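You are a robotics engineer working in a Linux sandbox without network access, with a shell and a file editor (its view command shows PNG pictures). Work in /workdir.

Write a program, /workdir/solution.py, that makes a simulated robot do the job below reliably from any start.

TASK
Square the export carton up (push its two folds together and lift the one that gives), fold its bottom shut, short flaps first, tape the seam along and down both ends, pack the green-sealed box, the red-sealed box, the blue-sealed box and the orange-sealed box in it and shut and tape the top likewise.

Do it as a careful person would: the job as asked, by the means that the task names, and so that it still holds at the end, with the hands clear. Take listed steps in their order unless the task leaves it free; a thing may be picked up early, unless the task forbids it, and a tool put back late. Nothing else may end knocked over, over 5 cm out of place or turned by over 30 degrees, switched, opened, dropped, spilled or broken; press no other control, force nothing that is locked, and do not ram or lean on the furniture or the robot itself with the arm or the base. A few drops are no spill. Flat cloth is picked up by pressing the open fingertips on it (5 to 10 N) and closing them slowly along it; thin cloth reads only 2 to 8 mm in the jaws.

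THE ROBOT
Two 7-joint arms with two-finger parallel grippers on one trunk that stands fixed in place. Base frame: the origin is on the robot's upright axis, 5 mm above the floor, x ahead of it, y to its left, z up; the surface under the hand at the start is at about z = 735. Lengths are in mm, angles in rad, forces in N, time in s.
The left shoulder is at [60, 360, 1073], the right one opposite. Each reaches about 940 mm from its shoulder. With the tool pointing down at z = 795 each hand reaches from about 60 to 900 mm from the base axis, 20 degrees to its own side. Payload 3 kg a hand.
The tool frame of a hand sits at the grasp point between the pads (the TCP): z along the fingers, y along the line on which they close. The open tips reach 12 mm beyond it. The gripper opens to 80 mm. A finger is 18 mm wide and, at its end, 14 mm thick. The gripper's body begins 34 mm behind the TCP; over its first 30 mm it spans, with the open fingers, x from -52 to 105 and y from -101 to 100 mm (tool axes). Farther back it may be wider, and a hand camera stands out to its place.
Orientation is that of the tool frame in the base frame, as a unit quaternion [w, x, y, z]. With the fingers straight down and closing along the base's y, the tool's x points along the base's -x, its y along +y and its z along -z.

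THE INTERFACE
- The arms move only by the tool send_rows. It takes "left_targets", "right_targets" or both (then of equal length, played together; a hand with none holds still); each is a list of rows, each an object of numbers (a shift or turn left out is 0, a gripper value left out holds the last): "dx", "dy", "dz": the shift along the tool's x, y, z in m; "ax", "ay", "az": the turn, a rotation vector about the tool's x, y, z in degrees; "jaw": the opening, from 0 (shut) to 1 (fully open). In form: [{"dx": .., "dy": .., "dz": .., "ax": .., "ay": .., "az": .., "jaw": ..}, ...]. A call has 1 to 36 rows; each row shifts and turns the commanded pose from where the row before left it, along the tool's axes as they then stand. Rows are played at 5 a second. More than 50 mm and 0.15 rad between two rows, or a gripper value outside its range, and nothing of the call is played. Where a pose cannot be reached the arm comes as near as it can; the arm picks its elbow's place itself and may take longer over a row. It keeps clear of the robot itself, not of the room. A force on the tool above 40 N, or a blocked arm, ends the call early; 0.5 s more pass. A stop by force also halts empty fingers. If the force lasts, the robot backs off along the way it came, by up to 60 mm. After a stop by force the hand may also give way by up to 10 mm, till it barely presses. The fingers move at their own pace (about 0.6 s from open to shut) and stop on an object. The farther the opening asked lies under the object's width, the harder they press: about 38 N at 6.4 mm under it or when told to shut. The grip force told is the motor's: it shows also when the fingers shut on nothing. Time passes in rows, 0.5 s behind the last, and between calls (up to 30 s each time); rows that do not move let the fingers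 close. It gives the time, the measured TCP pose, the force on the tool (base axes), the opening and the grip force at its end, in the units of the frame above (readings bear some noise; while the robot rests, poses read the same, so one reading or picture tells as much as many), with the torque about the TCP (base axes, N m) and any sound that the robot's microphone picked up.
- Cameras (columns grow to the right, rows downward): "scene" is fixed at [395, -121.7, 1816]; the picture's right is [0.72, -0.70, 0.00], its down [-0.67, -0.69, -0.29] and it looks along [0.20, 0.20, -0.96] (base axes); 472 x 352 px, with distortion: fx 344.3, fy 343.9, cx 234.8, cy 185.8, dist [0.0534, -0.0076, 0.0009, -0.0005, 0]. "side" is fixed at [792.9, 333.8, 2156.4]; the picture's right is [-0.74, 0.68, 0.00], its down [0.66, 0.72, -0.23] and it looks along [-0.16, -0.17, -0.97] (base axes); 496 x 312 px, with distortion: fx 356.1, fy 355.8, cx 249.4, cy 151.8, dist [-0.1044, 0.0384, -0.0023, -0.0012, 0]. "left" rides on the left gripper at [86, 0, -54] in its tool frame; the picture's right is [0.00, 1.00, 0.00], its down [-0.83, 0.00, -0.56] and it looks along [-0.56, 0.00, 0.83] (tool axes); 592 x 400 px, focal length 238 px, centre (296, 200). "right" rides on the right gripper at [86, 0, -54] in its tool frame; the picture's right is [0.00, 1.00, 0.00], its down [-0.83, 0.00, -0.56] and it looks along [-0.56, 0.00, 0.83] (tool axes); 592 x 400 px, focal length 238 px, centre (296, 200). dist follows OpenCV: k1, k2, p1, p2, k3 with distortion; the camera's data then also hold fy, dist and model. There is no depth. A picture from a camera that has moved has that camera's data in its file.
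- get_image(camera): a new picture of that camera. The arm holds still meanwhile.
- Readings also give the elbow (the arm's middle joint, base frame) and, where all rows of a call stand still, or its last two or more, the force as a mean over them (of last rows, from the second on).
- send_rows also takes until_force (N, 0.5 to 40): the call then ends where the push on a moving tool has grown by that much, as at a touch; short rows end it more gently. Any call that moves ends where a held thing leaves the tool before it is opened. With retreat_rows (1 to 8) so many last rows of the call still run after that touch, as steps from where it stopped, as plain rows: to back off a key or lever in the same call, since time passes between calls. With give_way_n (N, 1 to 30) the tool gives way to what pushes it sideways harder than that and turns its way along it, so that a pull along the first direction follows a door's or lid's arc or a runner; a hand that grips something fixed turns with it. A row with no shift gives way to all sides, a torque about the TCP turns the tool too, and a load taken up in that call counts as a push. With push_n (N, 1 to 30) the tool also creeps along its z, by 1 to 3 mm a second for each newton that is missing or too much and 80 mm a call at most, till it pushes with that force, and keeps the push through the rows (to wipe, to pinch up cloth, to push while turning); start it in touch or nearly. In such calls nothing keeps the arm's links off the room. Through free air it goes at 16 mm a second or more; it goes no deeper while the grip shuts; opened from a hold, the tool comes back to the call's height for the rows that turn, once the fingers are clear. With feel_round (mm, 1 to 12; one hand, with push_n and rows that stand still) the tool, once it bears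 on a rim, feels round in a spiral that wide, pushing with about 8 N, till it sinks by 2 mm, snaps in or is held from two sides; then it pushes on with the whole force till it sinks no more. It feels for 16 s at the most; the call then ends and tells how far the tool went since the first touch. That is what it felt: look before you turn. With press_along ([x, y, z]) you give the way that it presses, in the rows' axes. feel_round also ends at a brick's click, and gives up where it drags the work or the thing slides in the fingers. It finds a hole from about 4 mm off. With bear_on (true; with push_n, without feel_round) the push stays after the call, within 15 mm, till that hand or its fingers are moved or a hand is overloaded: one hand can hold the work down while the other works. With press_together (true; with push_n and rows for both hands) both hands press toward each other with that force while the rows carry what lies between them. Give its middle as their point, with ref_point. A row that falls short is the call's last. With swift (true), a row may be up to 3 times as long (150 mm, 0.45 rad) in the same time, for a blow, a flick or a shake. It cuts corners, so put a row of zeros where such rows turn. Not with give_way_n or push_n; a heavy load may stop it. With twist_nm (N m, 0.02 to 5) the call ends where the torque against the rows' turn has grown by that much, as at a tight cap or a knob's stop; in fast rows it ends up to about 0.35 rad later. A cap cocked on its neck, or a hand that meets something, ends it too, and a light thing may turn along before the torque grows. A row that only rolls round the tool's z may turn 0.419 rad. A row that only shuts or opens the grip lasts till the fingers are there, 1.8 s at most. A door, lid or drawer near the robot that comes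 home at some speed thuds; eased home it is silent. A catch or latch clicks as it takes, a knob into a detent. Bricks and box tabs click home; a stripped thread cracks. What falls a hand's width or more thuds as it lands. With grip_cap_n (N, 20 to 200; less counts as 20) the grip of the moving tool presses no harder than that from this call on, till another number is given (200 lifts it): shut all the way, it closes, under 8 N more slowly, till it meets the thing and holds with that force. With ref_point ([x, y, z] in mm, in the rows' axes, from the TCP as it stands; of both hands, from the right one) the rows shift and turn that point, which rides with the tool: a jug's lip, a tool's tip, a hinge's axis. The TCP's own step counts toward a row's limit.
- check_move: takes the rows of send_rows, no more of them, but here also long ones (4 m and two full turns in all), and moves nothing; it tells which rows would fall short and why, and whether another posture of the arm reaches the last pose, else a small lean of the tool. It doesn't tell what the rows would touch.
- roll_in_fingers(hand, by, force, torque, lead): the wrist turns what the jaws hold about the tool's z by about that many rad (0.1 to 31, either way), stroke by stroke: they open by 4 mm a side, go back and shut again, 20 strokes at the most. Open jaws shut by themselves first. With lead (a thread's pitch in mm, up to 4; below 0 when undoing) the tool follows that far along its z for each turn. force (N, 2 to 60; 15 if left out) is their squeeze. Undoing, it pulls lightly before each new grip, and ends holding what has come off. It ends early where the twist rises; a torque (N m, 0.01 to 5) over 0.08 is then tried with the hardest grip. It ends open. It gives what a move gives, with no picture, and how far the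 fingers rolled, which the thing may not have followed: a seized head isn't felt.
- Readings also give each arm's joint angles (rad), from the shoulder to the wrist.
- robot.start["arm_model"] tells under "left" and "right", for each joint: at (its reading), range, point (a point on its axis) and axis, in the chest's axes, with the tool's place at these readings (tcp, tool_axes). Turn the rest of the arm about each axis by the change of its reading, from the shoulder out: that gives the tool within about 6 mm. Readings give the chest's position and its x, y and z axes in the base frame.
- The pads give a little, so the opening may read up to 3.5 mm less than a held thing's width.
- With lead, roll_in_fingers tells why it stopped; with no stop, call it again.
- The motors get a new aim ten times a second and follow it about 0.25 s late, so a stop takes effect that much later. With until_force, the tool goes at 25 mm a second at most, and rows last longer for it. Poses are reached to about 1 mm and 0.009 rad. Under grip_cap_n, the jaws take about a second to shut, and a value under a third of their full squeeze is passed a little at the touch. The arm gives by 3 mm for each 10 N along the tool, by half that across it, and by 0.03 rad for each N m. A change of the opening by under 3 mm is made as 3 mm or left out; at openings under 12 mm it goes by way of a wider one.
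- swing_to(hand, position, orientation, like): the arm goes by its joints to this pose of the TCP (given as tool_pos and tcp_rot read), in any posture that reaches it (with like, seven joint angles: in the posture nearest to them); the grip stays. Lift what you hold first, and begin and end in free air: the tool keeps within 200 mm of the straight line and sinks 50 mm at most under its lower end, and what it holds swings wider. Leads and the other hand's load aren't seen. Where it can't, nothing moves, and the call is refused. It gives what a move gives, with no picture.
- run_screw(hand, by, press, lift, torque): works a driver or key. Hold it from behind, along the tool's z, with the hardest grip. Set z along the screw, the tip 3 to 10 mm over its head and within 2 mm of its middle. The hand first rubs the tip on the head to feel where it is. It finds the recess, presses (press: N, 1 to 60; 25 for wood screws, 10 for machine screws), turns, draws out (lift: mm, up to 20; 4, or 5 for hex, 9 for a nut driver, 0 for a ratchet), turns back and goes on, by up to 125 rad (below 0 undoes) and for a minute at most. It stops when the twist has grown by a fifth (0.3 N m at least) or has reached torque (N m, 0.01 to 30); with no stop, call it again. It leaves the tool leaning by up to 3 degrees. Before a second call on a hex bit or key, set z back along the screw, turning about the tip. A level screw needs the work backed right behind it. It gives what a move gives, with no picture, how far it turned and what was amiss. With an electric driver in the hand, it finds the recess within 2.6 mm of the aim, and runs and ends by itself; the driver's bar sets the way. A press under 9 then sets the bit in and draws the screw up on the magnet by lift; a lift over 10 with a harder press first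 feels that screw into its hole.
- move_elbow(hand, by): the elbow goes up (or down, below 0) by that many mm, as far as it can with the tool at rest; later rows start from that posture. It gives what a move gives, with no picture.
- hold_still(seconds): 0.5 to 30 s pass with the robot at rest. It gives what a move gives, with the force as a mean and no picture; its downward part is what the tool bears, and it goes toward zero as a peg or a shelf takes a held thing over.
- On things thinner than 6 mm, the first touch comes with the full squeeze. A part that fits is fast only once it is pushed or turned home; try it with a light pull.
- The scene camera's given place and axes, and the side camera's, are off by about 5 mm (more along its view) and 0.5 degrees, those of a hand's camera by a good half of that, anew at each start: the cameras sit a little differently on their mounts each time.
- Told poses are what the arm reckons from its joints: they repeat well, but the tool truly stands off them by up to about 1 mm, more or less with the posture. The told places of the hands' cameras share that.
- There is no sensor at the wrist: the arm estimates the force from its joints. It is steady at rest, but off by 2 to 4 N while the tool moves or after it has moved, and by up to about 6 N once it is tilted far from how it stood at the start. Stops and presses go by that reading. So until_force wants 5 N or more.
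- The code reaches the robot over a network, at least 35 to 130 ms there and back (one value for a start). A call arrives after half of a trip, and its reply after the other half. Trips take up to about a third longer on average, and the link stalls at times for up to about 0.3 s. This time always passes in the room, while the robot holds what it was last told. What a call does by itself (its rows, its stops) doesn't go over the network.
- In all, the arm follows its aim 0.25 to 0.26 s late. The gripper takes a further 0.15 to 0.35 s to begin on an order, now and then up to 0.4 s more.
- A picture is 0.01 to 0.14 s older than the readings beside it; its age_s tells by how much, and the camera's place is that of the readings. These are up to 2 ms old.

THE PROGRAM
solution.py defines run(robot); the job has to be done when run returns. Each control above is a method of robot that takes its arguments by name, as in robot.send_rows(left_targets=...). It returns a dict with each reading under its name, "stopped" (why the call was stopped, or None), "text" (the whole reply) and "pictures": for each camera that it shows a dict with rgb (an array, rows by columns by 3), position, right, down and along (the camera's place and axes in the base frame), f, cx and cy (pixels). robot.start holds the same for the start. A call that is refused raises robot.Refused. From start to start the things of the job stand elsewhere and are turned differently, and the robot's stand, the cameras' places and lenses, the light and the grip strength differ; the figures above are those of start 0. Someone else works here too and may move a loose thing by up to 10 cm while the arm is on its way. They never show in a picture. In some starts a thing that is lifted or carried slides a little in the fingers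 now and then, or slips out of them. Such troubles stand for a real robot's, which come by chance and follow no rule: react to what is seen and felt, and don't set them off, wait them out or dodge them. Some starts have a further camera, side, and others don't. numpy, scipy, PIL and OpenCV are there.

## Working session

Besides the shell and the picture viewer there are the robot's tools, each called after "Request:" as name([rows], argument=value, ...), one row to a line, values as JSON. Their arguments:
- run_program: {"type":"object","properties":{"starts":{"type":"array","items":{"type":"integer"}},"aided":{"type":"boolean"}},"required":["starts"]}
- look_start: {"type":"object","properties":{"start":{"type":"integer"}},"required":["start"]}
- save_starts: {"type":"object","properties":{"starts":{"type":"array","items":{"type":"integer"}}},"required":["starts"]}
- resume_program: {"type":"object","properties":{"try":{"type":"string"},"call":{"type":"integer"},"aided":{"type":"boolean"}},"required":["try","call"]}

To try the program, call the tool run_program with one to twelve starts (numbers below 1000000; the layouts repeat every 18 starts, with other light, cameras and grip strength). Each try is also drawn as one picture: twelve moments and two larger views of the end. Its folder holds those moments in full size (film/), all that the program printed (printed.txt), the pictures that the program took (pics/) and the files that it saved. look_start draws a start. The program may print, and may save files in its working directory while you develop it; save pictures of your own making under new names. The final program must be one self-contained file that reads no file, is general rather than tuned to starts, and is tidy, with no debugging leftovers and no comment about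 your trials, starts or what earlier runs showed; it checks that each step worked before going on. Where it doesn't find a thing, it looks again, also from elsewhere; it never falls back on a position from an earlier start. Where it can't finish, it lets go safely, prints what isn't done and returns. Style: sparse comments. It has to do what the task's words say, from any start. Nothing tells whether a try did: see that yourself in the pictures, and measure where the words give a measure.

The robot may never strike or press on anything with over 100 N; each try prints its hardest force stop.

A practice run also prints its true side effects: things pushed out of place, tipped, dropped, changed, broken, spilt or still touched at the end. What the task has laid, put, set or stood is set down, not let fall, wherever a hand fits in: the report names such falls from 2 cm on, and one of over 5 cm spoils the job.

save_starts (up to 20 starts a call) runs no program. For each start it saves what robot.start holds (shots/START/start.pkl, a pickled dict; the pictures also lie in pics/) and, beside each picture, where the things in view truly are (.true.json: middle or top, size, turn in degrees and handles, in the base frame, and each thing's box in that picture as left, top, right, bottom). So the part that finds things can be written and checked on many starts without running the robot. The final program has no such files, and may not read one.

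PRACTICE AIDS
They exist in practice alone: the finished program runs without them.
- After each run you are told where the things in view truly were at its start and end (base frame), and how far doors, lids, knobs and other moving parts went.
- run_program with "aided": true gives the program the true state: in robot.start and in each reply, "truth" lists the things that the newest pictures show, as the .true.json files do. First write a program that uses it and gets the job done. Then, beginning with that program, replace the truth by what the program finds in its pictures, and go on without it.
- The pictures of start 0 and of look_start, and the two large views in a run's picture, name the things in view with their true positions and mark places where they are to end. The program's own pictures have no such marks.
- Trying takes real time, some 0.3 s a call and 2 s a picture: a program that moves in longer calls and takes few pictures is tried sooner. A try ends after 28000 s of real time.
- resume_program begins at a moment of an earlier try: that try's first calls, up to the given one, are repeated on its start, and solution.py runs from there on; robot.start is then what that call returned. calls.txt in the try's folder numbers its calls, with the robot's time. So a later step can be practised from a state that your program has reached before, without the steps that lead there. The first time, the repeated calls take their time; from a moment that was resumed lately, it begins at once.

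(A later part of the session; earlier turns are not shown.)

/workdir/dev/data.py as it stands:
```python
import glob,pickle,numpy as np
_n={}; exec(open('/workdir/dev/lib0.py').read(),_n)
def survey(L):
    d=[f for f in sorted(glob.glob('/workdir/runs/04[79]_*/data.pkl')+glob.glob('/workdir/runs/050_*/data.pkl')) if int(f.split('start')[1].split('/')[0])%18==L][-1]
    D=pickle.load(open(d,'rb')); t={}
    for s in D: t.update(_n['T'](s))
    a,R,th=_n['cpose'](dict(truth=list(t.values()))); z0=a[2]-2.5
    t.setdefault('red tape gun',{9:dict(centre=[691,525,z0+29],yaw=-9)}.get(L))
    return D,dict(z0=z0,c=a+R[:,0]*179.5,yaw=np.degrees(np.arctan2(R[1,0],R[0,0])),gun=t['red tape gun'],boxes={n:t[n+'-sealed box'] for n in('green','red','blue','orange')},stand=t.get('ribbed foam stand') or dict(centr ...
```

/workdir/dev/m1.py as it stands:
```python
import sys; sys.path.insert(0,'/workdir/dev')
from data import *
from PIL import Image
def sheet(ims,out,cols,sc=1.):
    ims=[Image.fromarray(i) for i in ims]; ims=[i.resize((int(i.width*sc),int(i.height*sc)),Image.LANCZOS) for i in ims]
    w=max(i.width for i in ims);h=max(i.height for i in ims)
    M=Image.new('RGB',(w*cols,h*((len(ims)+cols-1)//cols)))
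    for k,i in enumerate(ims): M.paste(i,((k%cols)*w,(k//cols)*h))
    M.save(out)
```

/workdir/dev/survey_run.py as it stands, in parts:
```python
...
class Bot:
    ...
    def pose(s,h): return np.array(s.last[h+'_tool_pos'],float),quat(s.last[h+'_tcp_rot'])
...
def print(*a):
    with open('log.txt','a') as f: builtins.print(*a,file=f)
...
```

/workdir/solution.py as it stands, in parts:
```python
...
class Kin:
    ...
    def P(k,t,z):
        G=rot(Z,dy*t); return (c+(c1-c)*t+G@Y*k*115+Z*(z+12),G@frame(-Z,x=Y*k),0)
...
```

```bash
cd /workdir && cat runs/051_start7/calls.txt | cut -c1-200 | tail -8; ls runs/051_start7 runs/051_start7/film; cat runs/021_start5/log.txt | cut -c1-150 | head -60
```

```text
11 19.8 s send_rows
12 19.9 s get_image
13 20.0 s get_image
14 21.2 s hold_still
15 25.2 s send_rows
16 25.3 s get_image
17 25.4 s get_image
18 25.6 s get_image
runs/051_start7:
calls.txt
film
film.png
log.txt
pics
printed.txt
solution.py

runs/051_start7/film:
00_0s.png
01_6s.png
02_6s.png
03_13s.png
04_13s.png
05_18s.png
06_18s.png
07_25s.png
08_25s.png
09_26s.png
10_26s.png
11_26s.png
t 9.7 l e[ 1 17  3] F[ 6 33  0] w79.9 | r e[  1 -14  -2] F[ -8 -31   3] w64.4 
     th=2 c[627. 196. 745.] u[-17. -99.  -1.] w[ 99. -17.   0.]  
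t 15.9 l e[1 5 1] F[3 9 2] w79.9 | r e[ 1 -1  2] F[-2 -6  3] w60.7 
    60 th=63 c[619. 159. 812.] u[-18. -98.  -4.] w[ 98. -18.  -0.]  
t 19.3 l e[0 1 0] F[ 1 -1  0] w79.9 | r e[0 1 0] F[-2  0  1] w60.3 
    back th=18 c[624. 185. 768.] u[-18. -98.  -5.] w[ 98. -18.  -0.]  
t 21.1 r e[-1  1  0] F[-2  2  2] w56.2 
    under th=16 c[626. 199. 770.] u[-18. -96. -20.] w[ 98. -18.  -0.]  
t 22.3 l e[0 4 1] F[ 2  8 -1] w79.9 | r e[ 0 -1  1] F[-2 -4  0] w51.1 
    (20, 0) th=26 c[626. 195. 781.] u[-18. -97. -16.] w[ 98. -18.   0.]  
t 24.3 l e[0 0 0] F[2 4 2] w79.9 | r e[0 0 1] F[-1 -1  0] w45.1 
    (30, 8) th=40 c[623. 182. 807.] u[-16. -99.   3.] w[ 98. -16.   8.]  
t 26.3 l e[0 0 1] F[2 2 1] w79.9 | r e[0 0 0] F[-1  1 -2] w40.3 
    (34, 18) th=35 c[618. 161. 836.] u[-17. -93.  32.] w[ 98. -18.  -0.]  
t 27.7 l e[0 0 1] F[ 3 -1  5] w79.9 | r e[0 0 0] F[-2  0 -1] w34.4 
    (34, 28) th=35 c[615. 144. 859.] u[-16. -86.  48.] w[ 98. -18.  -0.]  
t 29.3 l e[0 0 1] F[3 2 3] w79.9 | r e[0 0 1] F[-1  0 -3] w26.3 
    (32, 40) th=26 c[611. 119. 883.] u[-13. -72.  68.] w[ 98. -18.   0.]  
t 32.5 l e[-1 -2  1] F[ 2 -4  5] w79.9 | r e[ 0 -1  3] F[-1 -2  3] w8.9 
    pinch th=2 c[612. 120. 885.] u[-11. -60.  79.] w[ 98. -18.   0.]  
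t 36.3 l e[ 0 -1  1] F[0 2 1] w79.9 | r e[0 0 1] F[ 1 -1 -2] w8.1 
    hang th=2 c[614. 139. 982.] u[ -0.  -3. 100.] w[ 98. -18.  -0.]  
t 40.5 l e[0 0 0] F[ 1  0 -1] w79.9 | r e[ 1 -1  2] F[0 0 0] w8.1 
    over th=2 c[452. 181. 951.] u[ -2.  -0. 100.] w[  -0. -100.   -0.]  
t 43.8 r e[ 2 -1 20] F[-1  0  1] w8.1 stopped in row 13 (right hand): the force on the tool changed by as much as was 
    down th=2 c[452. 180. 919.] u[ -2.  -0. 100.] w[  -0. -100.   -0.]  
t 46.1 r e[-1  2  0] F[-1  0  1] w30.3 
    open th=16 c[455. 180. 917.] u[-11.  -0.  99.] w[  -0. -100.   -0.]  
t 47.3 r e[-1  1  1] F[ 0 -2  4] w30.3 
    35 th=22 c[451. 180. 916.] u[-17.  -0.  99.] w[   1. -100.   -0.]  
t 48.1 r e[-1  1  1] F[ 0 -1  4] w30.3 
    45 th=25 c[451. 180. 916.] u[-19.  -0.  98.] w[   1. -100.   -0.]  
t 49.8 r e[-1  1  8] F[-1 -3 19] w32.9 
    60 th=32 c[450. 180. 913.] u[-24.  -0.  97.] w[   0. -100.   -0.]  
t 51.5 r e[-1  1 10] F[-2 -1 21] w53.3 
    80 th=60 c[451. 181. 897.] u[-42.  -0.  91.] w[   1. -100.   -0.]  
t 53.6 r e[-2  2  0] F[-2  0  2] w30.0 stopped in row 7 (right hand): the held thing left the tool; the commanded pose 
    100 th=102 c[450. 181. 858.] u[-65.  -0.  76.] w[   1. -100.    0.]  
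t 55.8 r e[0 0 1] F[-2  0  3] w29.6 
    120 th=121 c[451. 181. 834.] u[-71.  -1.  70.] w[   1. -100.    0.]  
t 57.6 r e[0 0 3] F[-2  1  8] w30.0 
    135 th=135 c[451. 180. 817.] u[-75.  -1.  67.] w[   1. -100.   -0.]  
     th=135 c[451. 180. 816.] u[-75.  -1.  67.] w[   1. -100.   -0.]  
t 71.6 r e[1 0 0] F[-1  0  2] w29.6 
    125 th=125 c[464. 181. 829.] u[-62.  -0.  78.] w[   1. -100.    0.]  
t 73.4 r e[ 0  0 -1] F[-2  0  2] w29.6 
    110 th=111 c[491. 181. 841.] u[-36.  -0.  93.] w[   1. -100.   -0.]  
t 75.2 r e[-1  0 -1] F[-1  1  2] w29.6 
    95 th=97 c[517. 181. 847.] u[-12.  -0.  99.] w[   1. -100.   -0.]  
t 76.6 r e[-2 -1  1] F[-1  2  3] w29.6 
    85 th=93 c[525. 181. 847.] u[ -5.  -0. 100.] w[   1. -100.   -0.]  
t 77.6 r e[-1  0  0] F[0 1 1] w29.6 
    free th=92 c[525. 181. 847.] u[ -4.  -0. 100.] w[   1. -100.   -0.]  
t 86.3 l e[-1  0  0] F[ 4  0 -1] w41.4 
t 88.2 l e[-1  1  0] F[ 5  1 -1] w41.4 
     th=92 c[525. 181. 848.] u[ -4.   0. 100.] w[   1. -100.    0.]  
t 91.5 l e[-1  1  0] F[5 0 0] w3.3 
    pinch th=92 c[525. 181. 848.] u[ -4.  -0. 100.] w[   1. -100.   -0.]  
t 95.2 l e[0 0 1] F[ 3  1 -2] w3.3 
    hang th=90 c[525. 365. 930.] u[  1. -60.  80.] w[  1. -80. -60.]  
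```

View /workdir/runs/051_start7/film.png

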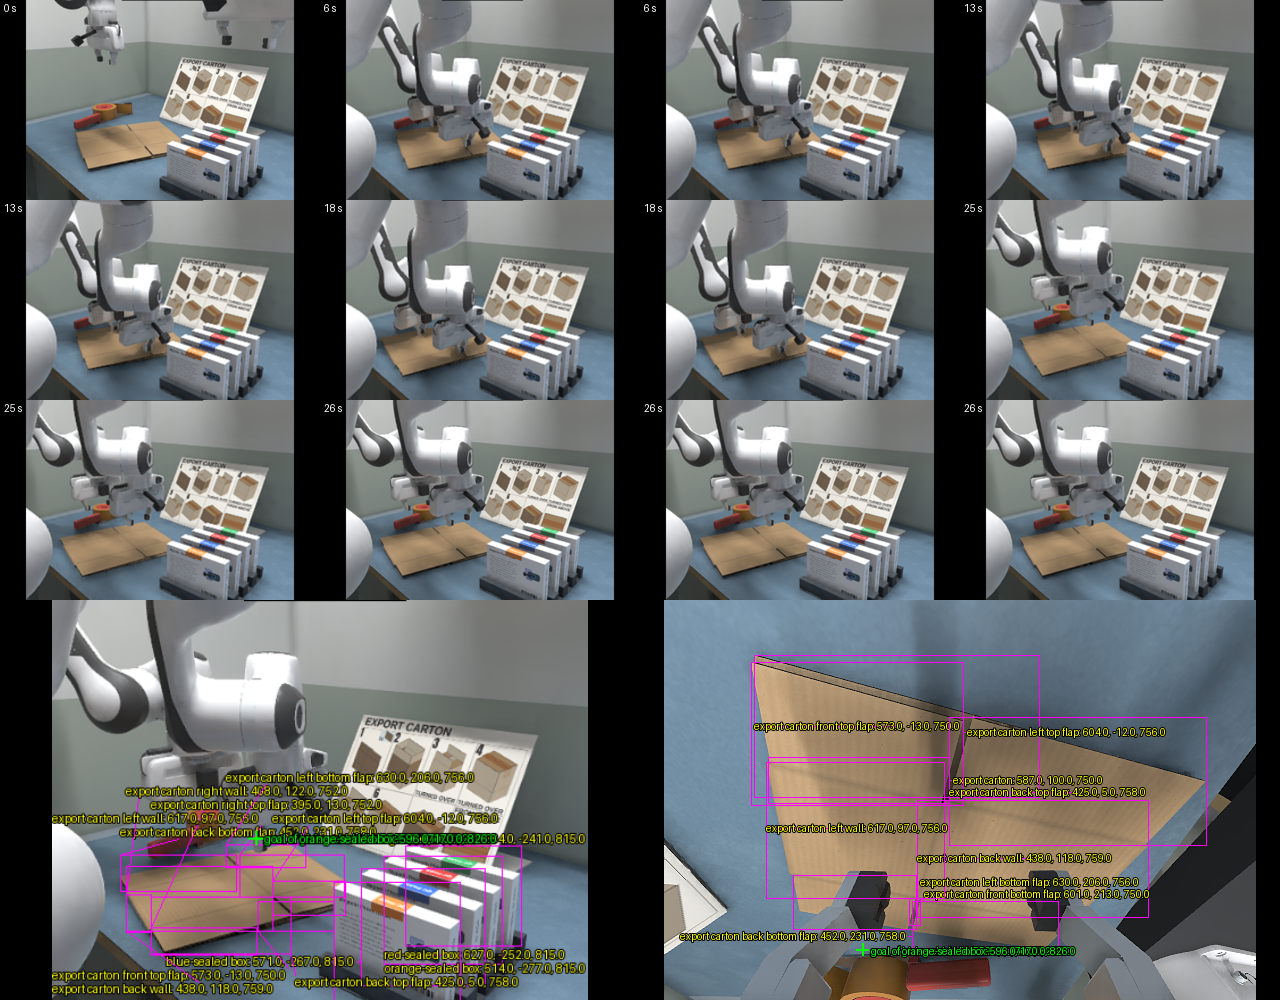

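```bash
mkdir -p /workdir/src && cd /workdir && cat > src/a_base.py <<'E'
"""Erect a flat carton, tape its bottom, pack four sealed boxes in it and tape its top.

Lengths are in mm and angles in degrees. A pose is (position, rotation matrix[, jaw opening]).
"""
import itertools

import cv2
import numpy as np
from scipy import ndimage
from scipy.spatial.transform import Rotation

X, Y, Z = np.eye(3)
FLAT = np.array([1.0, 1.0, 0.0])
SIDES = {"left": 1, "right": -1}
SEALS = ("green", "red", "blue", "orange")

LENGTH, WIDTH, HEIGHT, FLAP, BOARD = 209.5, 149.5, 151.0, 75.0, 3.5
BOX_TOP = 130.0
TIP = 12.0


class Trouble(Exception):
    """A step did not work."""


def vec(*values):
    return np.array(values, float)


def unit(v):
    return v / np.linalg.norm(v)


def sin(angle):
    return np.sin(np.radians(angle))


def cos(angle):
    return np.cos(np.radians(angle))


def heading(v):
    return np.degrees(np.arctan2(v[1], v[0]))


def wrap(angle, period=360):
    return (angle + period / 2) % period - period / 2


def rot(axis, angle):
    return Rotation.from_rotvec(axis * np.radians(angle)).as_matrix()


def frame(z, x):
    z = unit(z)
    x = unit(x - z * (z @ x))
    return np.c_[x, np.cross(z, x), z]


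def grid(*axes):
    return np.array(list(itertools.product(*axes)), float)


def raised(pose, by):
    return (pose[0] + Z * by,) + tuple(pose[1:])


E
cat > src/c_see.py <<'E'
# ---------------------------------------------------------------- seeing

class Eye:
    """What has been learnt about one hand camera: its colour cast and how it sits on its mount."""

    def __init__(self):
        self.gain = None
        self.mount = np.zeros(6)


class Shot:
    """A hand camera's picture, white-balanced on the blue table."""

    def __init__(self, picture, eye, hand):
        self.eye = eye
        self.place = vec(*picture["position"])
        self.axes = np.c_[picture["right"], picture["down"], picture["along"]]
        self.focal, self.middle = picture["f"], vec(picture["cx"], picture["cy"]) - 0.5
        rgb = cv2.GaussianBlur(np.asarray(picture["rgb"], np.float32), (0, 0), 0.7) + 8
        if eye.gain is None:
            ratio = rgb[..., 0] / rgb[..., 2]
            table = np.median(rgb[ratio < np.percentile(ratio, 40)], axis=0)
            eye.gain = np.float32(vec(0.85, 1.0, 1.14) * table[1] / table)
        self.rgb = rgb * eye.gain
        red, green, blue = np.log(self.rgb).transpose(2, 0, 1)
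        self.warm, self.green, self.light = red - blue, green - (red + blue) / 2, green
        self.masks = {"brown": np.clip((self.warm + 0.3) / 0.7, 0, 1), "red": np.clip(self.green / -0.33, 0, 1)}
        self.open = np.zeros(rgb.shape[:2], np.float32)
        self.open[2:-14, 2:-2] = 1
        position, turn, jaw = hand
        finger = np.r_[grid((-13, 13), (-3, 19), (-14, 15)), grid((-22, 22), (0, 40), (-36,))] + Y * jaw / 2
        for side in (1, -1):
            corners = self.pixels(position + finger * vec(1, side, 1) @ turn.T)
            cv2.fillConvexPoly(self.open, cv2.convexHull(np.int32(corners)), 0)

    def pixels(self, points, mount=None):
        mount = self.eye.mount if mount is None else mount
        seen = (points - self.place) @ self.axes - mount[:3]
        seen = seen @ Rotation.from_rotvec(np.radians(mount[3:])).as_matrix()
        return seen[..., :2] / np.maximum(seen[..., 2:], 1) * self.focal + self.middle

    def at(self, image, points):
        return sample(image, self.pixels(points))


def sample(image, pixels):
    return ndimage.map_coordinates(image, [pixels[..., 1], pixels[..., 0]], order=1)


def block(low, high):
    corners = grid(*zip(low, high))
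    return corners[[[0, 1, 3, 2], [4, 5, 7, 6], [0, 1, 5, 4], [2, 3, 7, 6], [0, 2, 6, 4], [1, 3, 7, 5]]]


def carton_faces(corner, flaps):
    """Both faces of all panels; x along the long walls, y to the top. Flaps: bottom, then top; long first."""
    slant = WIDTH * vec(cos(corner), 0, sin(corner))
    folds = np.array([0 * X, LENGTH * X, LENGTH * X + slant, slant]) - (LENGTH * X + slant) / 2
    faces = []
    for i in range(4):
        a, b = folds[i], folds[(i + 1) % 4]
        along = unit(b - a)
        out = vec(along[2], 0, -along[0])
        a, b = a + out * BOARD / 2, b + out * BOARD / 2
        hinge = HEIGHT / 2 - BOARD * (i % 2)
        panels = [(a - Y * hinge - along*DIM[0], b - Y * hinge + along*DIM[0], 2 * hinge * Y, out)]
        for end, fold in ((-Y, flaps[i]), (Y, flaps[4 + i])):
            panels.append((a + end * hinge + along * DIM[1], b + end * hinge - along * DIM[1],
                           (FLAP+DIM[2+i%2]) * (end * cos(fold) - out * sin(fold)), out * cos(fold) + end * sin(fold)))
        for p, q, span, normal in panels:
            faces += [np.array([p, q, q + span, p + span]) + normal * BOARD * half for half in (0.5, -0.5)]
    return np.array(faces)
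DIM=[0,3,0,0]

def rim_points(faces):
    steps = np.linspace(0.08, 0.92, 7)[:, None]
    edges = np.roll(faces, -1, axis=1) - faces
    return faces[:, :, None] + edges[:, :, None] * steps


def outline(shot, faces):
    """Which rim points of the faces lie on their silhouette, and the outward normals there."""
    points = rim_points(faces)
    rays = faces - shot.place - shot.axes @ shot.eye.mount[:3]
    planes = np.cross(rays, np.roll(rays, -1, axis=1))
    planes *= -np.sign(np.einsum("fek,fk->fe", planes, rays.mean(axis=1)))[..., None]
    planes /= np.linalg.norm(planes, axis=-1, keepdims=True) + 1e-9
    sight = points - (faces - rays)[0, 0]
    beside = sight / np.linalg.norm(sight, axis=-1, keepdims=True) + planes[:, :, None] * 0.001
    covered = (np.einsum("abck,fek->abcfe", beside, planes) < 0).all(axis=-1).any(axis=-1)
    normals = (planes @ shot.axes)[..., :2]
    normals /= np.linalg.norm(normals, axis=-1, keepdims=True) + 1e-9
    keep = ~covered & (sight @ shot.axes[:, 2] > 20)
    return keep, np.broadcast_to(normals[:, :, None], points.shape[:3] + (2,))[keep]


def search(shots, colour, model, guess, reach, turns, step=12):
    """The shift and turn of the guess (x, y, heading, ...) whose silhouette best frames the colour."""
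    steps = np.arange(-(reach // step), reach // step + 1) * step
    shifts = grid(steps, steps, (0,))
    masks = [cv2.GaussianBlur(np.float32(shot.masks[colour] > 0.7) * shot.open, (0, 0), 3) for shot in shots]
    found = []
    for turn in turns:
        state = vec(*guess)
        state[2] += turn
        faces, score = model(state), 0
        for shot, mask in zip(shots, masks):
            keep, normals = outline(shot, faces)
            pixels = shot.pixels(rim_points(faces)[keep][::2] + shifts[:, None])
            inside, outside = (sample(mask, pixels + normals[::2] * by) for by in (-4, 6))
            score = score + (inside - outside).mean(axis=1)
        state[:2] += shifts[score.argmax(), :2]
        found.append((score.max(), state))
    return max(found, key=lambda entry: entry[0])[1]


def find_edges(shot, colour, faces, reach):
    keep, normals = outline(shot, faces)
    pixels = shot.pixels(rim_points(faces)[keep])
    offsets = np.arange(-reach - 3, reach + 3.1, 0.25)
    profile = sample(shot.masks[colour], pixels[:, None] + normals[:, None] * offsets[:, None])
    drop = (profile[:, 8:-16] - profile[:, 16:-8]) * (profile[:, :-24] > 0.7) * (profile[:, 24:] < 0.62)
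    edges = pixels + normals * offsets[12 + drop.argmax(axis=1), None]
    visible = sample(shot.open, pixels) > 0.99
    good = visible & (drop.max(axis=1) > 0.15) & (sample(shot.open, edges + 2 * normals) > 0.99)
    keep[keep] = good
    return keep, normals[good], edges[good], visible.sum()


def fit(shots, colour, model, guess, spread, eyes=()):
    """Lay the model's silhouette on the colour's edges. Gives its state and the share of it that matches.

    The mounts of the given eyes are fitted along with it and returned behind the state.
    """
    count = len(guess)
    prior = np.r_[guess, np.zeros(6 * len(eyes))]
    spread = np.r_[spread, [2, 2, 3, 0.25, 0.25, 0.25] * len(eyes)]
    state, free = prior.copy(), np.flatnonzero(spread)

    def misses(values, edges):
        points = rim_points(model(values[:count]))
        mounts = dict(zip(eyes, values[count:].reshape(-1, 6)))
        return np.concatenate([((shot.pixels(points[keep], mounts.get(shot.eye)) - found) * normals).sum(axis=1)
                               for shot, (keep, normals, found, _) in zip(shots, edges)])

    for reach in (14, 10, 7, 5, 5, 5):
        edges = [find_edges(shot, colour, model(state[:count]), reach) for shot in shots]
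        miss = misses(state, edges)
        if len(miss) < 12:
            return state, 0.0
        slopes = np.array([misses(state + np.eye(len(state))[i] * 0.02, edges) - miss for i in free]).T / 0.02
        change = np.zeros(len(free))
        for scale in np.geomspace(reach / 2, reach / 7, 4):
            weighted = slopes.T * 0.5 / (1 + ((miss + slopes @ change) / scale) ** 2)
            change = -np.linalg.solve(weighted @ slopes + np.diag(spread[free] ** -2.0),
                                      weighted @ miss + (state - prior)[free] / spread[free] ** 2)
        state[free] += change
    return state, (abs(misses(state, edges)) < 1.5).sum() / sum(entry[3] for entry in edges)


E
cat > dev/vis.py <<'E'
import sys,time; sys.path.insert(0,'/workdir/dev')
from m1 import *
for f in('a_base','c_see'): exec(open(f'/workdir/src/{f}.py').read())
np.set_printoptions(precision=1,suppress=True,linewidth=220)
def shots_of(L):
    D,t=survey(L); t['z0']-=1.7; eyes={h:Eye() for h in SIDES}
    S=[Shot(d['pic'],eyes[d['hand']],d['pose']+(80,)) for d in D]
    for s,d in zip(S,D): s.tag=d['tag']; s.hand=d['hand']
    return S,t,eyes
def overlay(s,colour,faces,k=2):
    im=cv2.resize(np.uint8(np.clip((s.rgb-8)*(.6+.4*s.open[...,None]),0,255)),None,fx=k,fy=k,interpolation=cv2.INTER_CUBIC)
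    keep,n=outline(s,faces); P=lambda p:tuple(np.int32(np.clip((p+.5)*k,-1e4,1e4)))
    for p in s.pixels(rim_points(faces)[keep]): cv2.circle(im,P(p),2,(255,0,0),-1)
    for p in find_edges(s,colour,faces,5)[2]: cv2.circle(im,P(p),1,(0,255,0),-1)
    return im
def flat(s): return carton_faces(2.1,np.zeros(8))@rot(Z,s[2]).T+vec(s[0],s[1],s[3]+6.25)
E
cat > dev/t1.py <<'E'
exec(open('/workdir/dev/vis.py').read())
for L in range(18):
    S,t,eyes=shots_of(L); t0=time.time(); tr=vec(*t['c'][:2],t['yaw'],t['z0'])
    g=search(S[:2],'brown',flat,(580,150,0,740),330,range(-220,-40,6)); t1=time.time()
    s,q=fit(S[:2],'brown',flat,g,(30,30,10,10)); s2,q2=fit(S[:2],'brown',flat,g+vec(0,0,180,0),(30,30,10,10)); t2=time.time()
    C=[x for x in S if x.tag in('wide','carton')]
    def m(s):
        DIM[:]=s[4:8]; return flat(s)
    s3,q3=fit(C,'brown',m,np.r_[s[:3],t['z0'],0,3,0,0],(30,30,10,0,3,3,3,3),list(eyes.values())); DIM[:]=0,3,0,0
    e=lambda s:np.r_[(s[:4]-tr)[:2],wrap(s[2]-tr[2]),s[3]-tr[3]]
    print(L,e(g),e(s),f'{q:.2f} {q2:.2f}',e(s3),s3[4:8],s3[8:],f'{q3:.2f} t {t1-t0:.1f} {t2-t1:.1f} {time.time()-t2:.1f}')
    if L==0:
        for ey,mm in zip(eyes.values(),s3[8:].reshape(2,6)): ey.mount=mm
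        sheet([overlay(x,'brown',m(s3)) for x in C[2:4]],'/workdir/v/a.png',2); DIM[:]=0,3,0,0
E
python3 dev/t1.py
```

```text
0 [-5.6 -3.3  0.8  6.6] [-3.6  1.2  0.1  0.1] 0.67 0.73 [ 0.1 -0.7 -0.4  0. ] [1.4 2.1 1.5 0.9] [ 0.7  0.1 -3.   0.3  0.   0.1  1.   2.3  1.9 -0.2 -0.1  0.2] 0.99 t 1.2 0.1 0.1
1 [-2.5  2.5  2.2  2.1] [-0.7 -0.7 -0.3 -2.1] 0.72 0.73 [ 0.5  0.5 -0.2  0. ] [2.1 1.8 1.8 1.6] [ 0.2 -1.5  2.1  0.1 -0.1  0.   3.8  0.9 -1.7 -0.3 -0.1 -0.2] 0.98 t 1.1 0.1 0.2
2 [ 6.   6.7 -1.6  3.8] [-1.2  3.  -0.2  1.7] 0.97 0.92 [ 0.4 -0.  -0.3  0. ] [1.6 2.1 1.2 1. ] [ 0.8  0.8 -1.5 -0.1 -0.3  0.2 -1.8 -0.6  1.7  0.1 -0.  -0. ] 0.99 t 1.1 0.1 0.1
3 [1.  4.  2.2 4.1] [-3.7  3.7 -0.1  0.6] 0.80 0.75 [ 0.2  0.3 -0.1  0. ] [2.  1.6 1.8 1.4] [-0.   2.2 -5.3 -0.3 -0.  -0.1  0.  -4.   7.8  0.2 -0.3  0.4] 0.98 t 1.2 0.1 0.2
4 [-1.  -6.1  1.1  8.5] [-0.4 -1.9  0.3  6.6] 0.84 0.73 [-0.3  0.3 -0.   0. ] [2.3 1.4 2.1 1.3] [ 2.8  1.1 -1.8 -0.2  0.2  0.1  0.7 -0.4  3.8  0.3  0.1 -0.1] 0.97 t 1.2 0.1 0.2
5 [ 2.2 -9.3  0.5  8.5] [ 1.2  0.4  0.2 -2.6] 0.79 0.84 [0.6 0.3 0.2 0. ] [3.2 0.6 2.8 2.3] [-1.1  0.9 -6.7  0.1  0.1 -0.2 -1.  -3.5 -0.1  0.1  0.4  0.3] 0.98 t 1.1 0.1 0.2
6 [-8.   0.1 -0.7  6.8] [-4.9 -5.3 -0.2  5.7] 0.88 0.78 [-0.7 -0.7  0.1  0. ] [2.5 1.3 2.1 1.7] [-1.5 -1.3  4.8 -0.1  0.3 -0.2 -0.3  1.   1.3 -0.2  0.3 -0.1] 0.98 t 1.1 0.1 0.2
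7 [-0.2 -6.5 -1.6  1.3] [ 1.4 -0.7  0.1  2.4] 0.83 0.73 [-0.6  0.4  0.1  0. ] [1.6 2.  1.6 1.3] [ 1.5  0.1 -4.9  0.1  0.2  0.2 -0.4 -0.8  2.6 -0.3 -0.  -0. ] 0.98 t 1.2 0.1 0.2
8 [ 7.8  0.1 -2.3 -8.7] [-1.5  0.1 -0.3  5.2] 0.76 0.67 [ 0.4 -0.5 -0.2  0. ] [1.3 2.2 1.2 0.4] [ 1.8 -0.  -2.2  0.1  0.1 -0.1 -4.8 -1.3 -1.6 -0.  -0.2  0.2] 0.95 t 1.2 0.1 0.2
9 [-2.1 -0.8 -0.1 -7.5] [-1.6  1.9 -0.1  5.8] 0.96 0.68 [ 0.9 -0.1 -0.1  0. ] [2.3 1.3 2.3 1.8] [-0.5 -0.1  1.7 -0.1 -0.1 -0.1 -2.   1.6  3.9  0.  -0.  -0. ] 0.97 t 1.2 0.1 0.2
10 [ 2.1 -4.5  1.  -8.8] [ 0.4 -0.6  0.   5.6] 1.00 0.79 [ 1.4 -0.1 -0.   0. ] [1.8 2.  1.8 1.2] [ 2.6 -0.3 -1.2  0.2  0.2 -0.  -0.3  0.8  0.4  0.1 -0.2 -0. ] 0.98 t 1.1 0.1 0.2
11 [ 7.7 -0.1 -0.7 -4.3] [ 0.4 -2.  -0.1  4.5] 0.91 0.78 [ 0.2 -0.4 -0.1  0. ] [1.5 2.1 1.6 1.4] [ 0.2 -1.2  3.9  0.3  0.1  0.3 -0.9 -0.7 -1.9 -0.  -0.1 -0.1] 0.99 t 1.1 0.1 0.1
12 [-4.7  7.2 -1.8  1. ] [-2.3  0.9 -0.1  6.3] 0.87 0.81 [ 0.2  0.  -0.1  0. ] [1.9 1.8 1.8 1.5] [-0.9  0.6 -2.2 -0.1 -0.   0.1  0.1 -0.2  5.6 -0.  -0.1 -0.1] 0.98 t 1.1 0.1 0.2
13 [-0.2  0.2 -2.2  4.3] [ 3.7  2.3 -0.1 -1.3] 0.82 0.73 [-0.7  0.7 -0.1  0. ] [1.5 2.3 1.5 1.7] [-1.2 -0.3  0.2  0.1  0.   0.1  0.  -1.5 -6.4  0.3 -0.2 -0.1] 0.97 t 1.2 0.1 0.1
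14 [-4.6 -2.5  0.5  0.1] [-2.  -4.6 -0.1  1. ] 0.91 0.80 [ 0.3 -0.5 -0.   0. ] [2.  1.7 1.6 1.9] [-0.5  2.   1.4  0.   0.1  0.2  2.8  1.5 -1.9 -0.1  0.1 -0.1] 0.99 t 1.1 0.1 0.2
15 [ 5.8  4.5  1.9 -3.9] [ 2.3  0.3 -0.1  2.2] 0.99 0.61 [ 0.6 -0.  -0.2  0. ] [1.6 2.3 1.4 1. ] [ 0.2 -1.  -0.7  0.1 -0.   0.   0.4 -3.5 -1.5  0.1 -0.1  0. ] 0.99 t 1.1 0.1 0.2
16 [ 7.3  6.4  0.3 -3.9] [ 2.6  1.8 -0.1  2. ] 0.88 0.81 [ 0.4  0.8 -0.1  0. ] [2.  1.6 1.7 1.1] [ 0.9 -0.4  0.3  0.3 -0.2  0.   0.9 -3.7  1.6  0.   0.1  0. ] 0.98 t 1.0 0.1 0.2
17 [-0.9  6.9 -1.1  3.3] [-5.9 -0.1  0.1  9.8] 0.83 0.75 [-0.4  0.2 -0.   0. ] [2.  1.8 1.7 1.6] [ 0.7 -0.4 -9.  -0.1 -0.1  0.2  1.1 -1.6  6.1 -0.3 -0.2  0.2] 0.98 t 1.0 0.1 0.2
```

View /workdir/v/a.png

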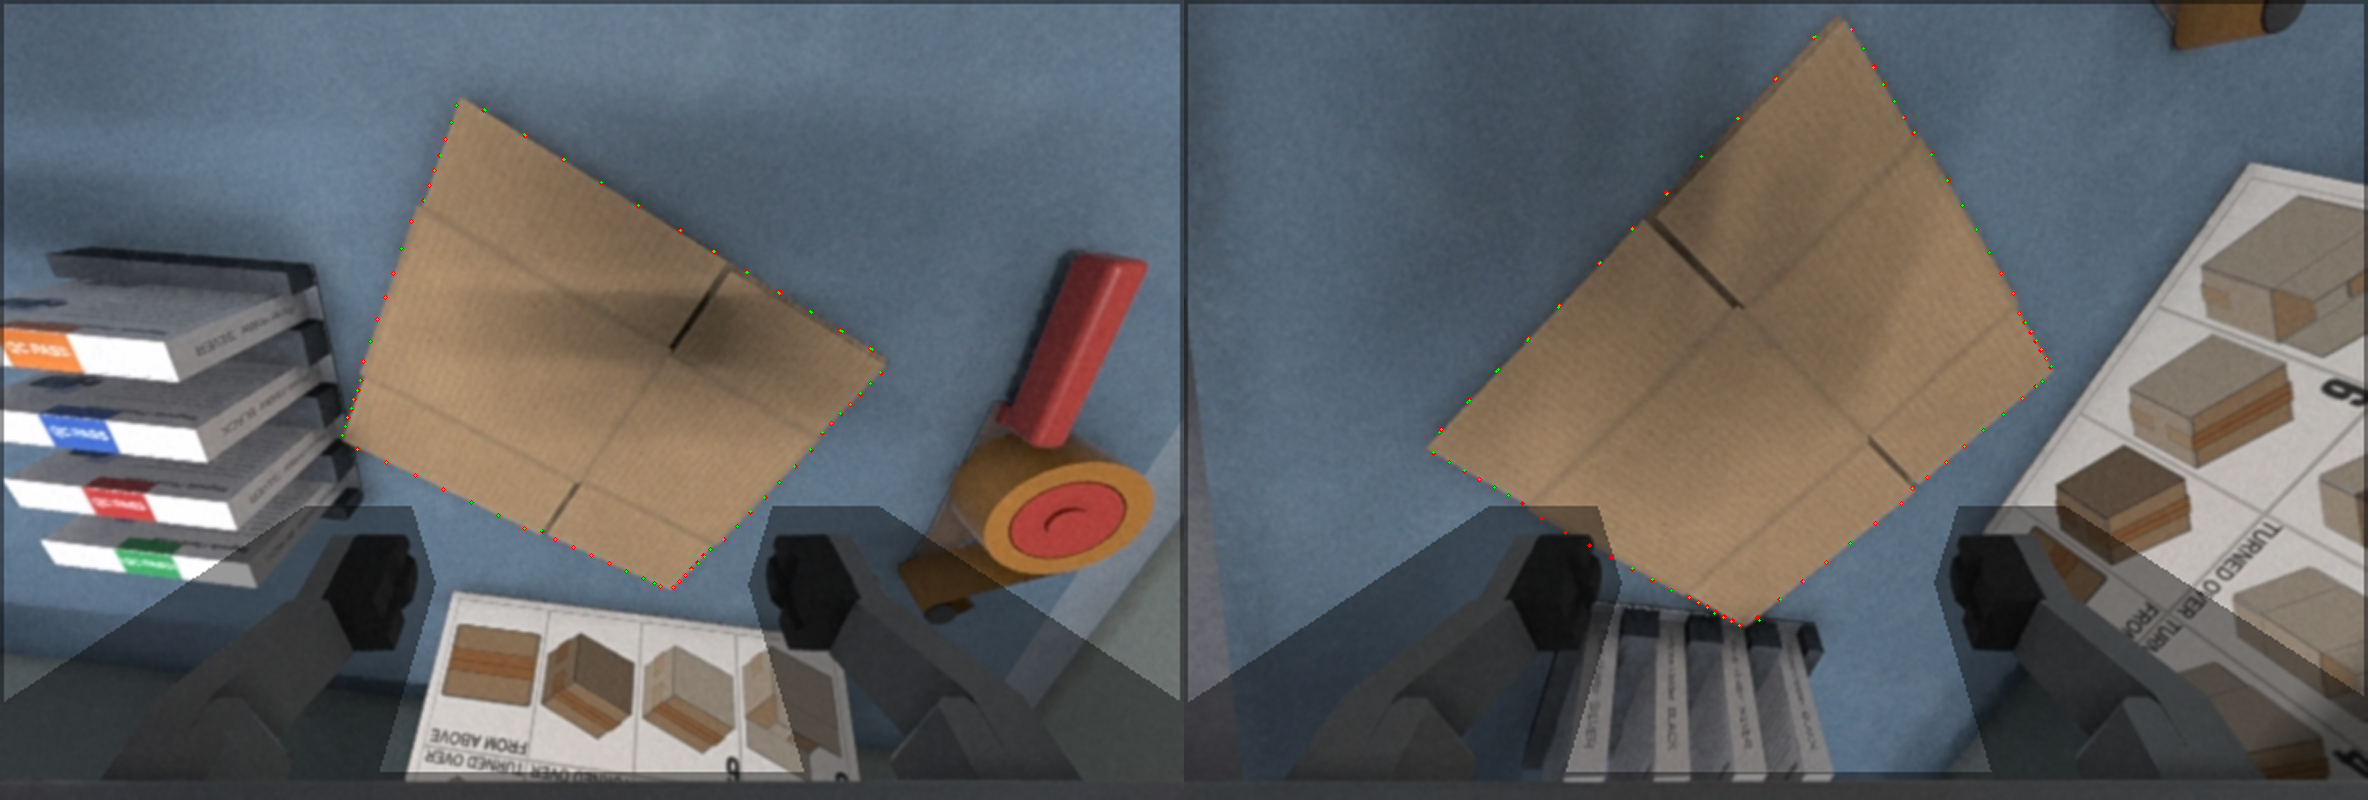

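```bash
cd /workdir && cat > dev/t2.py <<'E'
exec(open('/workdir/dev/vis.py').read())
import matplotlib
E
python3 -c "import matplotlib" ; cat > dev/t2.py <<'E'
exec(open('/workdir/dev/vis.py').read())
np.set_printoptions(precision=2)
for L in (0,5,8,15):
    S,t,eyes=shots_of(L); tr=vec(*t['c'][:2],t['yaw'],t['z0'])
    C=[x for x in S if x.tag in('wide','carton')]
    DIM[:]=1.9,1.8,1.7,1.5
    s3,q3=fit(C,'brown',flat,tr,(30,30,10,0),list(eyes.values()))
    for ey,mm in zip(eyes.values(),s3[4:].reshape(2,6)): ey.mount=mm
    for h in SIDES:
        P=[]
        for x in C:
            if x.hand!=h: continue
            keep,n,e,_=find_edges(x,'brown',flat(s3),5); px=e[:,None]+n[:,None]*np.arange(-5,5.1,1)[:,None]
            P.append(np.stack([sample(im,px) for im in(x.warm,x.rgb[...,0]-x.rgb[...,2],x.rgb[...,1],np.hypot(*np.gradient(x.rgb[...,1])))],1))
        P=np.concatenate(P); P=P[P[:,0,-1]<-.2]; m=P.mean(0)
        print(L,h,'warm',m[0],'\n     R-B',m[1].round(),'G',m[2].round(),'dG',m[3].round(1))
E
python3 dev/t2.py
```

```text
0 left warm [ 0.41  0.41  0.39  0.33  0.22  0.04 -0.14 -0.24 -0.28 -0.28 -0.28] 
     R-B [ 53.  52.  50.  42.  27.   5. -15. -25. -29. -30. -30.] G [131. 130. 130. 129. 122. 109. 103. 103. 105. 106. 107.] dG [ 2.   2.3  2.6  4.5 10.4 10.6  4.   2.2  2.1  2.   1.9]
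0 right warm [ 0.46  0.46  0.44  0.39  0.27  0.08 -0.11 -0.21 -0.24 -0.25 -0.25] 
     R-B [ 57.  57.  55.  48.  32.   9. -11. -22. -25. -26. -26.] G [125. 125. 125. 124. 117. 106. 101. 101. 103. 103. 104.] dG [1.8 2.  2.5 4.7 9.7 9.5 3.9 2.  1.8 1.7 1.6]
5 left warm [ 0.43  0.42  0.4   0.33  0.21  0.05 -0.13 -0.23 -0.27 -0.28 -0.28] 
     R-B [ 70.  69.  65.  54.  33.   7. -17. -31. -37. -39. -40.] G [164. 164. 163. 161. 154. 142. 135. 135. 136. 138. 140.] dG [ 1.2  1.7  2.6  4.9 10.  10.2  4.1  1.8  2.1  2.   1.9]
5 right warm [ 0.46  0.46  0.44  0.38  0.26  0.08 -0.11 -0.22 -0.25 -0.26 -0.26] 
     R-B [ 67.  66.  64.  55.  36.  10. -13. -26. -30. -31. -32.] G [147. 147. 147. 145. 136. 121. 116. 118. 120. 122. 123.] dG [ 2.3  2.4  2.9  6.5 12.5 10.6  4.4  2.6  2.3  2.2  2.1]
8 left warm [ 0.39  0.39  0.37  0.33  0.21  0.04 -0.15 -0.25 -0.27 -0.28 -0.28] 
     R-B [ 52.  51.  49.  43.  27.   4. -16. -26. -29. -30. -30.] G [134. 134. 133. 133. 127. 113. 105. 106. 107. 108. 109.] dG [ 1.5  1.8  2.4  4.  10.5 11.6  3.9  2.   1.9  1.9  2. ]
8 right warm [ 0.42  0.41  0.39  0.33  0.22  0.05 -0.12 -0.22 -0.26 -0.27 -0.28] 
     R-B [ 49.  48.  45.  38.  24.   5. -11. -21. -25. -26. -27.] G [119. 119. 119. 116. 109. 100.  95.  94.  96.  96.  97.] dG [1.3 1.5 2.4 5.3 8.5 7.4 3.4 1.6 1.5 1.5 1.4]
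15 left warm [ 0.4   0.39  0.37  0.32  0.21  0.03 -0.15 -0.25 -0.29 -0.3  -0.3 ] 
     R-B [ 57.  56.  54.  46.  29.   4. -18. -30. -35. -36. -37.] G [146. 146. 146. 145. 138. 125. 119. 119. 121. 122. 123.] dG [ 1.6  1.8  2.2  4.3 10.2 10.3  3.6  1.9  1.8  1.7  1.6]
15 right warm [ 0.43  0.42  0.41  0.36  0.25  0.06 -0.13 -0.24 -0.27 -0.28 -0.28] 
     R-B [ 54.  54.  52.  45.  30.   6. -14. -25. -28. -29. -30.] G [129. 129. 129. 128. 119. 106. 101. 103. 104. 106. 107.] dG [ 1.6  1.8  2.7  6.1 11.9 10.6  5.   2.4  1.9  1.9  1.8]Traceback (most recent call last):
  File "<string>", line 1, in <module>
    import matplotlib
ModuleNotFoundError: No module named 'matplotlib'
```

```bash
cd /workdir && python3 - <<'E'
s=open('src/c_see.py').read()
s=s.replace("(a - Y * hinge - along*DIM[0], b - Y * hinge + along*DIM[0], 2","(a - Y * hinge, b - Y * hinge, 2").replace("along * DIM[1]","along * BOARD").replace("(FLAP+DIM[2+i%2])","FLAP").replace("DIM=[0,3,0,0]\n","\n")
s=s.replace("edges = pixels + normals * offsets[12 + drop.argmax(axis=1), None]","edges = pixels + normals * (offsets[12 + drop.argmax(axis=1), None] - COLOUR_BLEED)")
s=s.replace("class Eye:","COLOUR_BLEED = 0.8\n\n\nclass Eye:")
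s=s.replace("grid((-13, 13), (-3, 19), (-14, 15)), grid((-22, 22), (0, 40), (-36,))","grid((-12, 11), (-3, 17), (-8, 13)), grid((-14, 14), (2, 31), (-36,))")
open('src/c_see.py','w').write(s)
E
cat > dev/t3.py <<'E'
exec(open('/workdir/dev/vis.py').read())
def calib(L):
    S,t,eyes=shots_of(L); tr=vec(*t['c'][:2],t['yaw'],t['z0'])
    s3,q3=fit([x for x in S if x.tag in('wide','carton')],'brown',flat,tr,(30,30,10,0),list(eyes.values()))
    for ey,mm in zip(eyes.values(),s3[4:].reshape(2,6)): ey.mount=mm
    return S,t,eyes
def topview(s,o,yaw,xr,yr,k):
    xs=np.arange(*xr,1/k); ys=np.arange(*yr,1/k)[::-1]; P=o+np.stack(np.meshgrid(xs,ys,[0]),-1)[:,:,0]@rot(Z,yaw).T
    im=np.uint8(np.clip(np.stack([s.at(s.rgb[...,i],P) for i in range(3)],-1),0,255)).copy()
    for x in range(xr[0],xr[1],10):
        for y in range(yr[0],yr[1],10): cv2.circle(im,(int((x-xr[0])*k),int((yr[1]-y)*k)),2 if x%50==0 and y%50==0 else 0,(255,255,0),-1)
    return im
if __name__=='__main__':
    ims=[]
    for L in (0,7):
        S,t,eyes=calib(L); g=t['gun']; b=t['boxes']['red']
        ims+=[topview(S[10],vec(*g['centre'])+Z*z,g['yaw'],(-170,170),(-80,80),2) for z in(29,16)]+[topview(S[11],vec(*b['centre'])+Z*63,b['yaw'],(-170,170),(-80,80),2)]
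    sheet(ims[0::3]+ims[1::3]+ims[2::3],'/workdir/v/a.png',2)
E
python3 dev/t3.py
```

```text
(no output)
```

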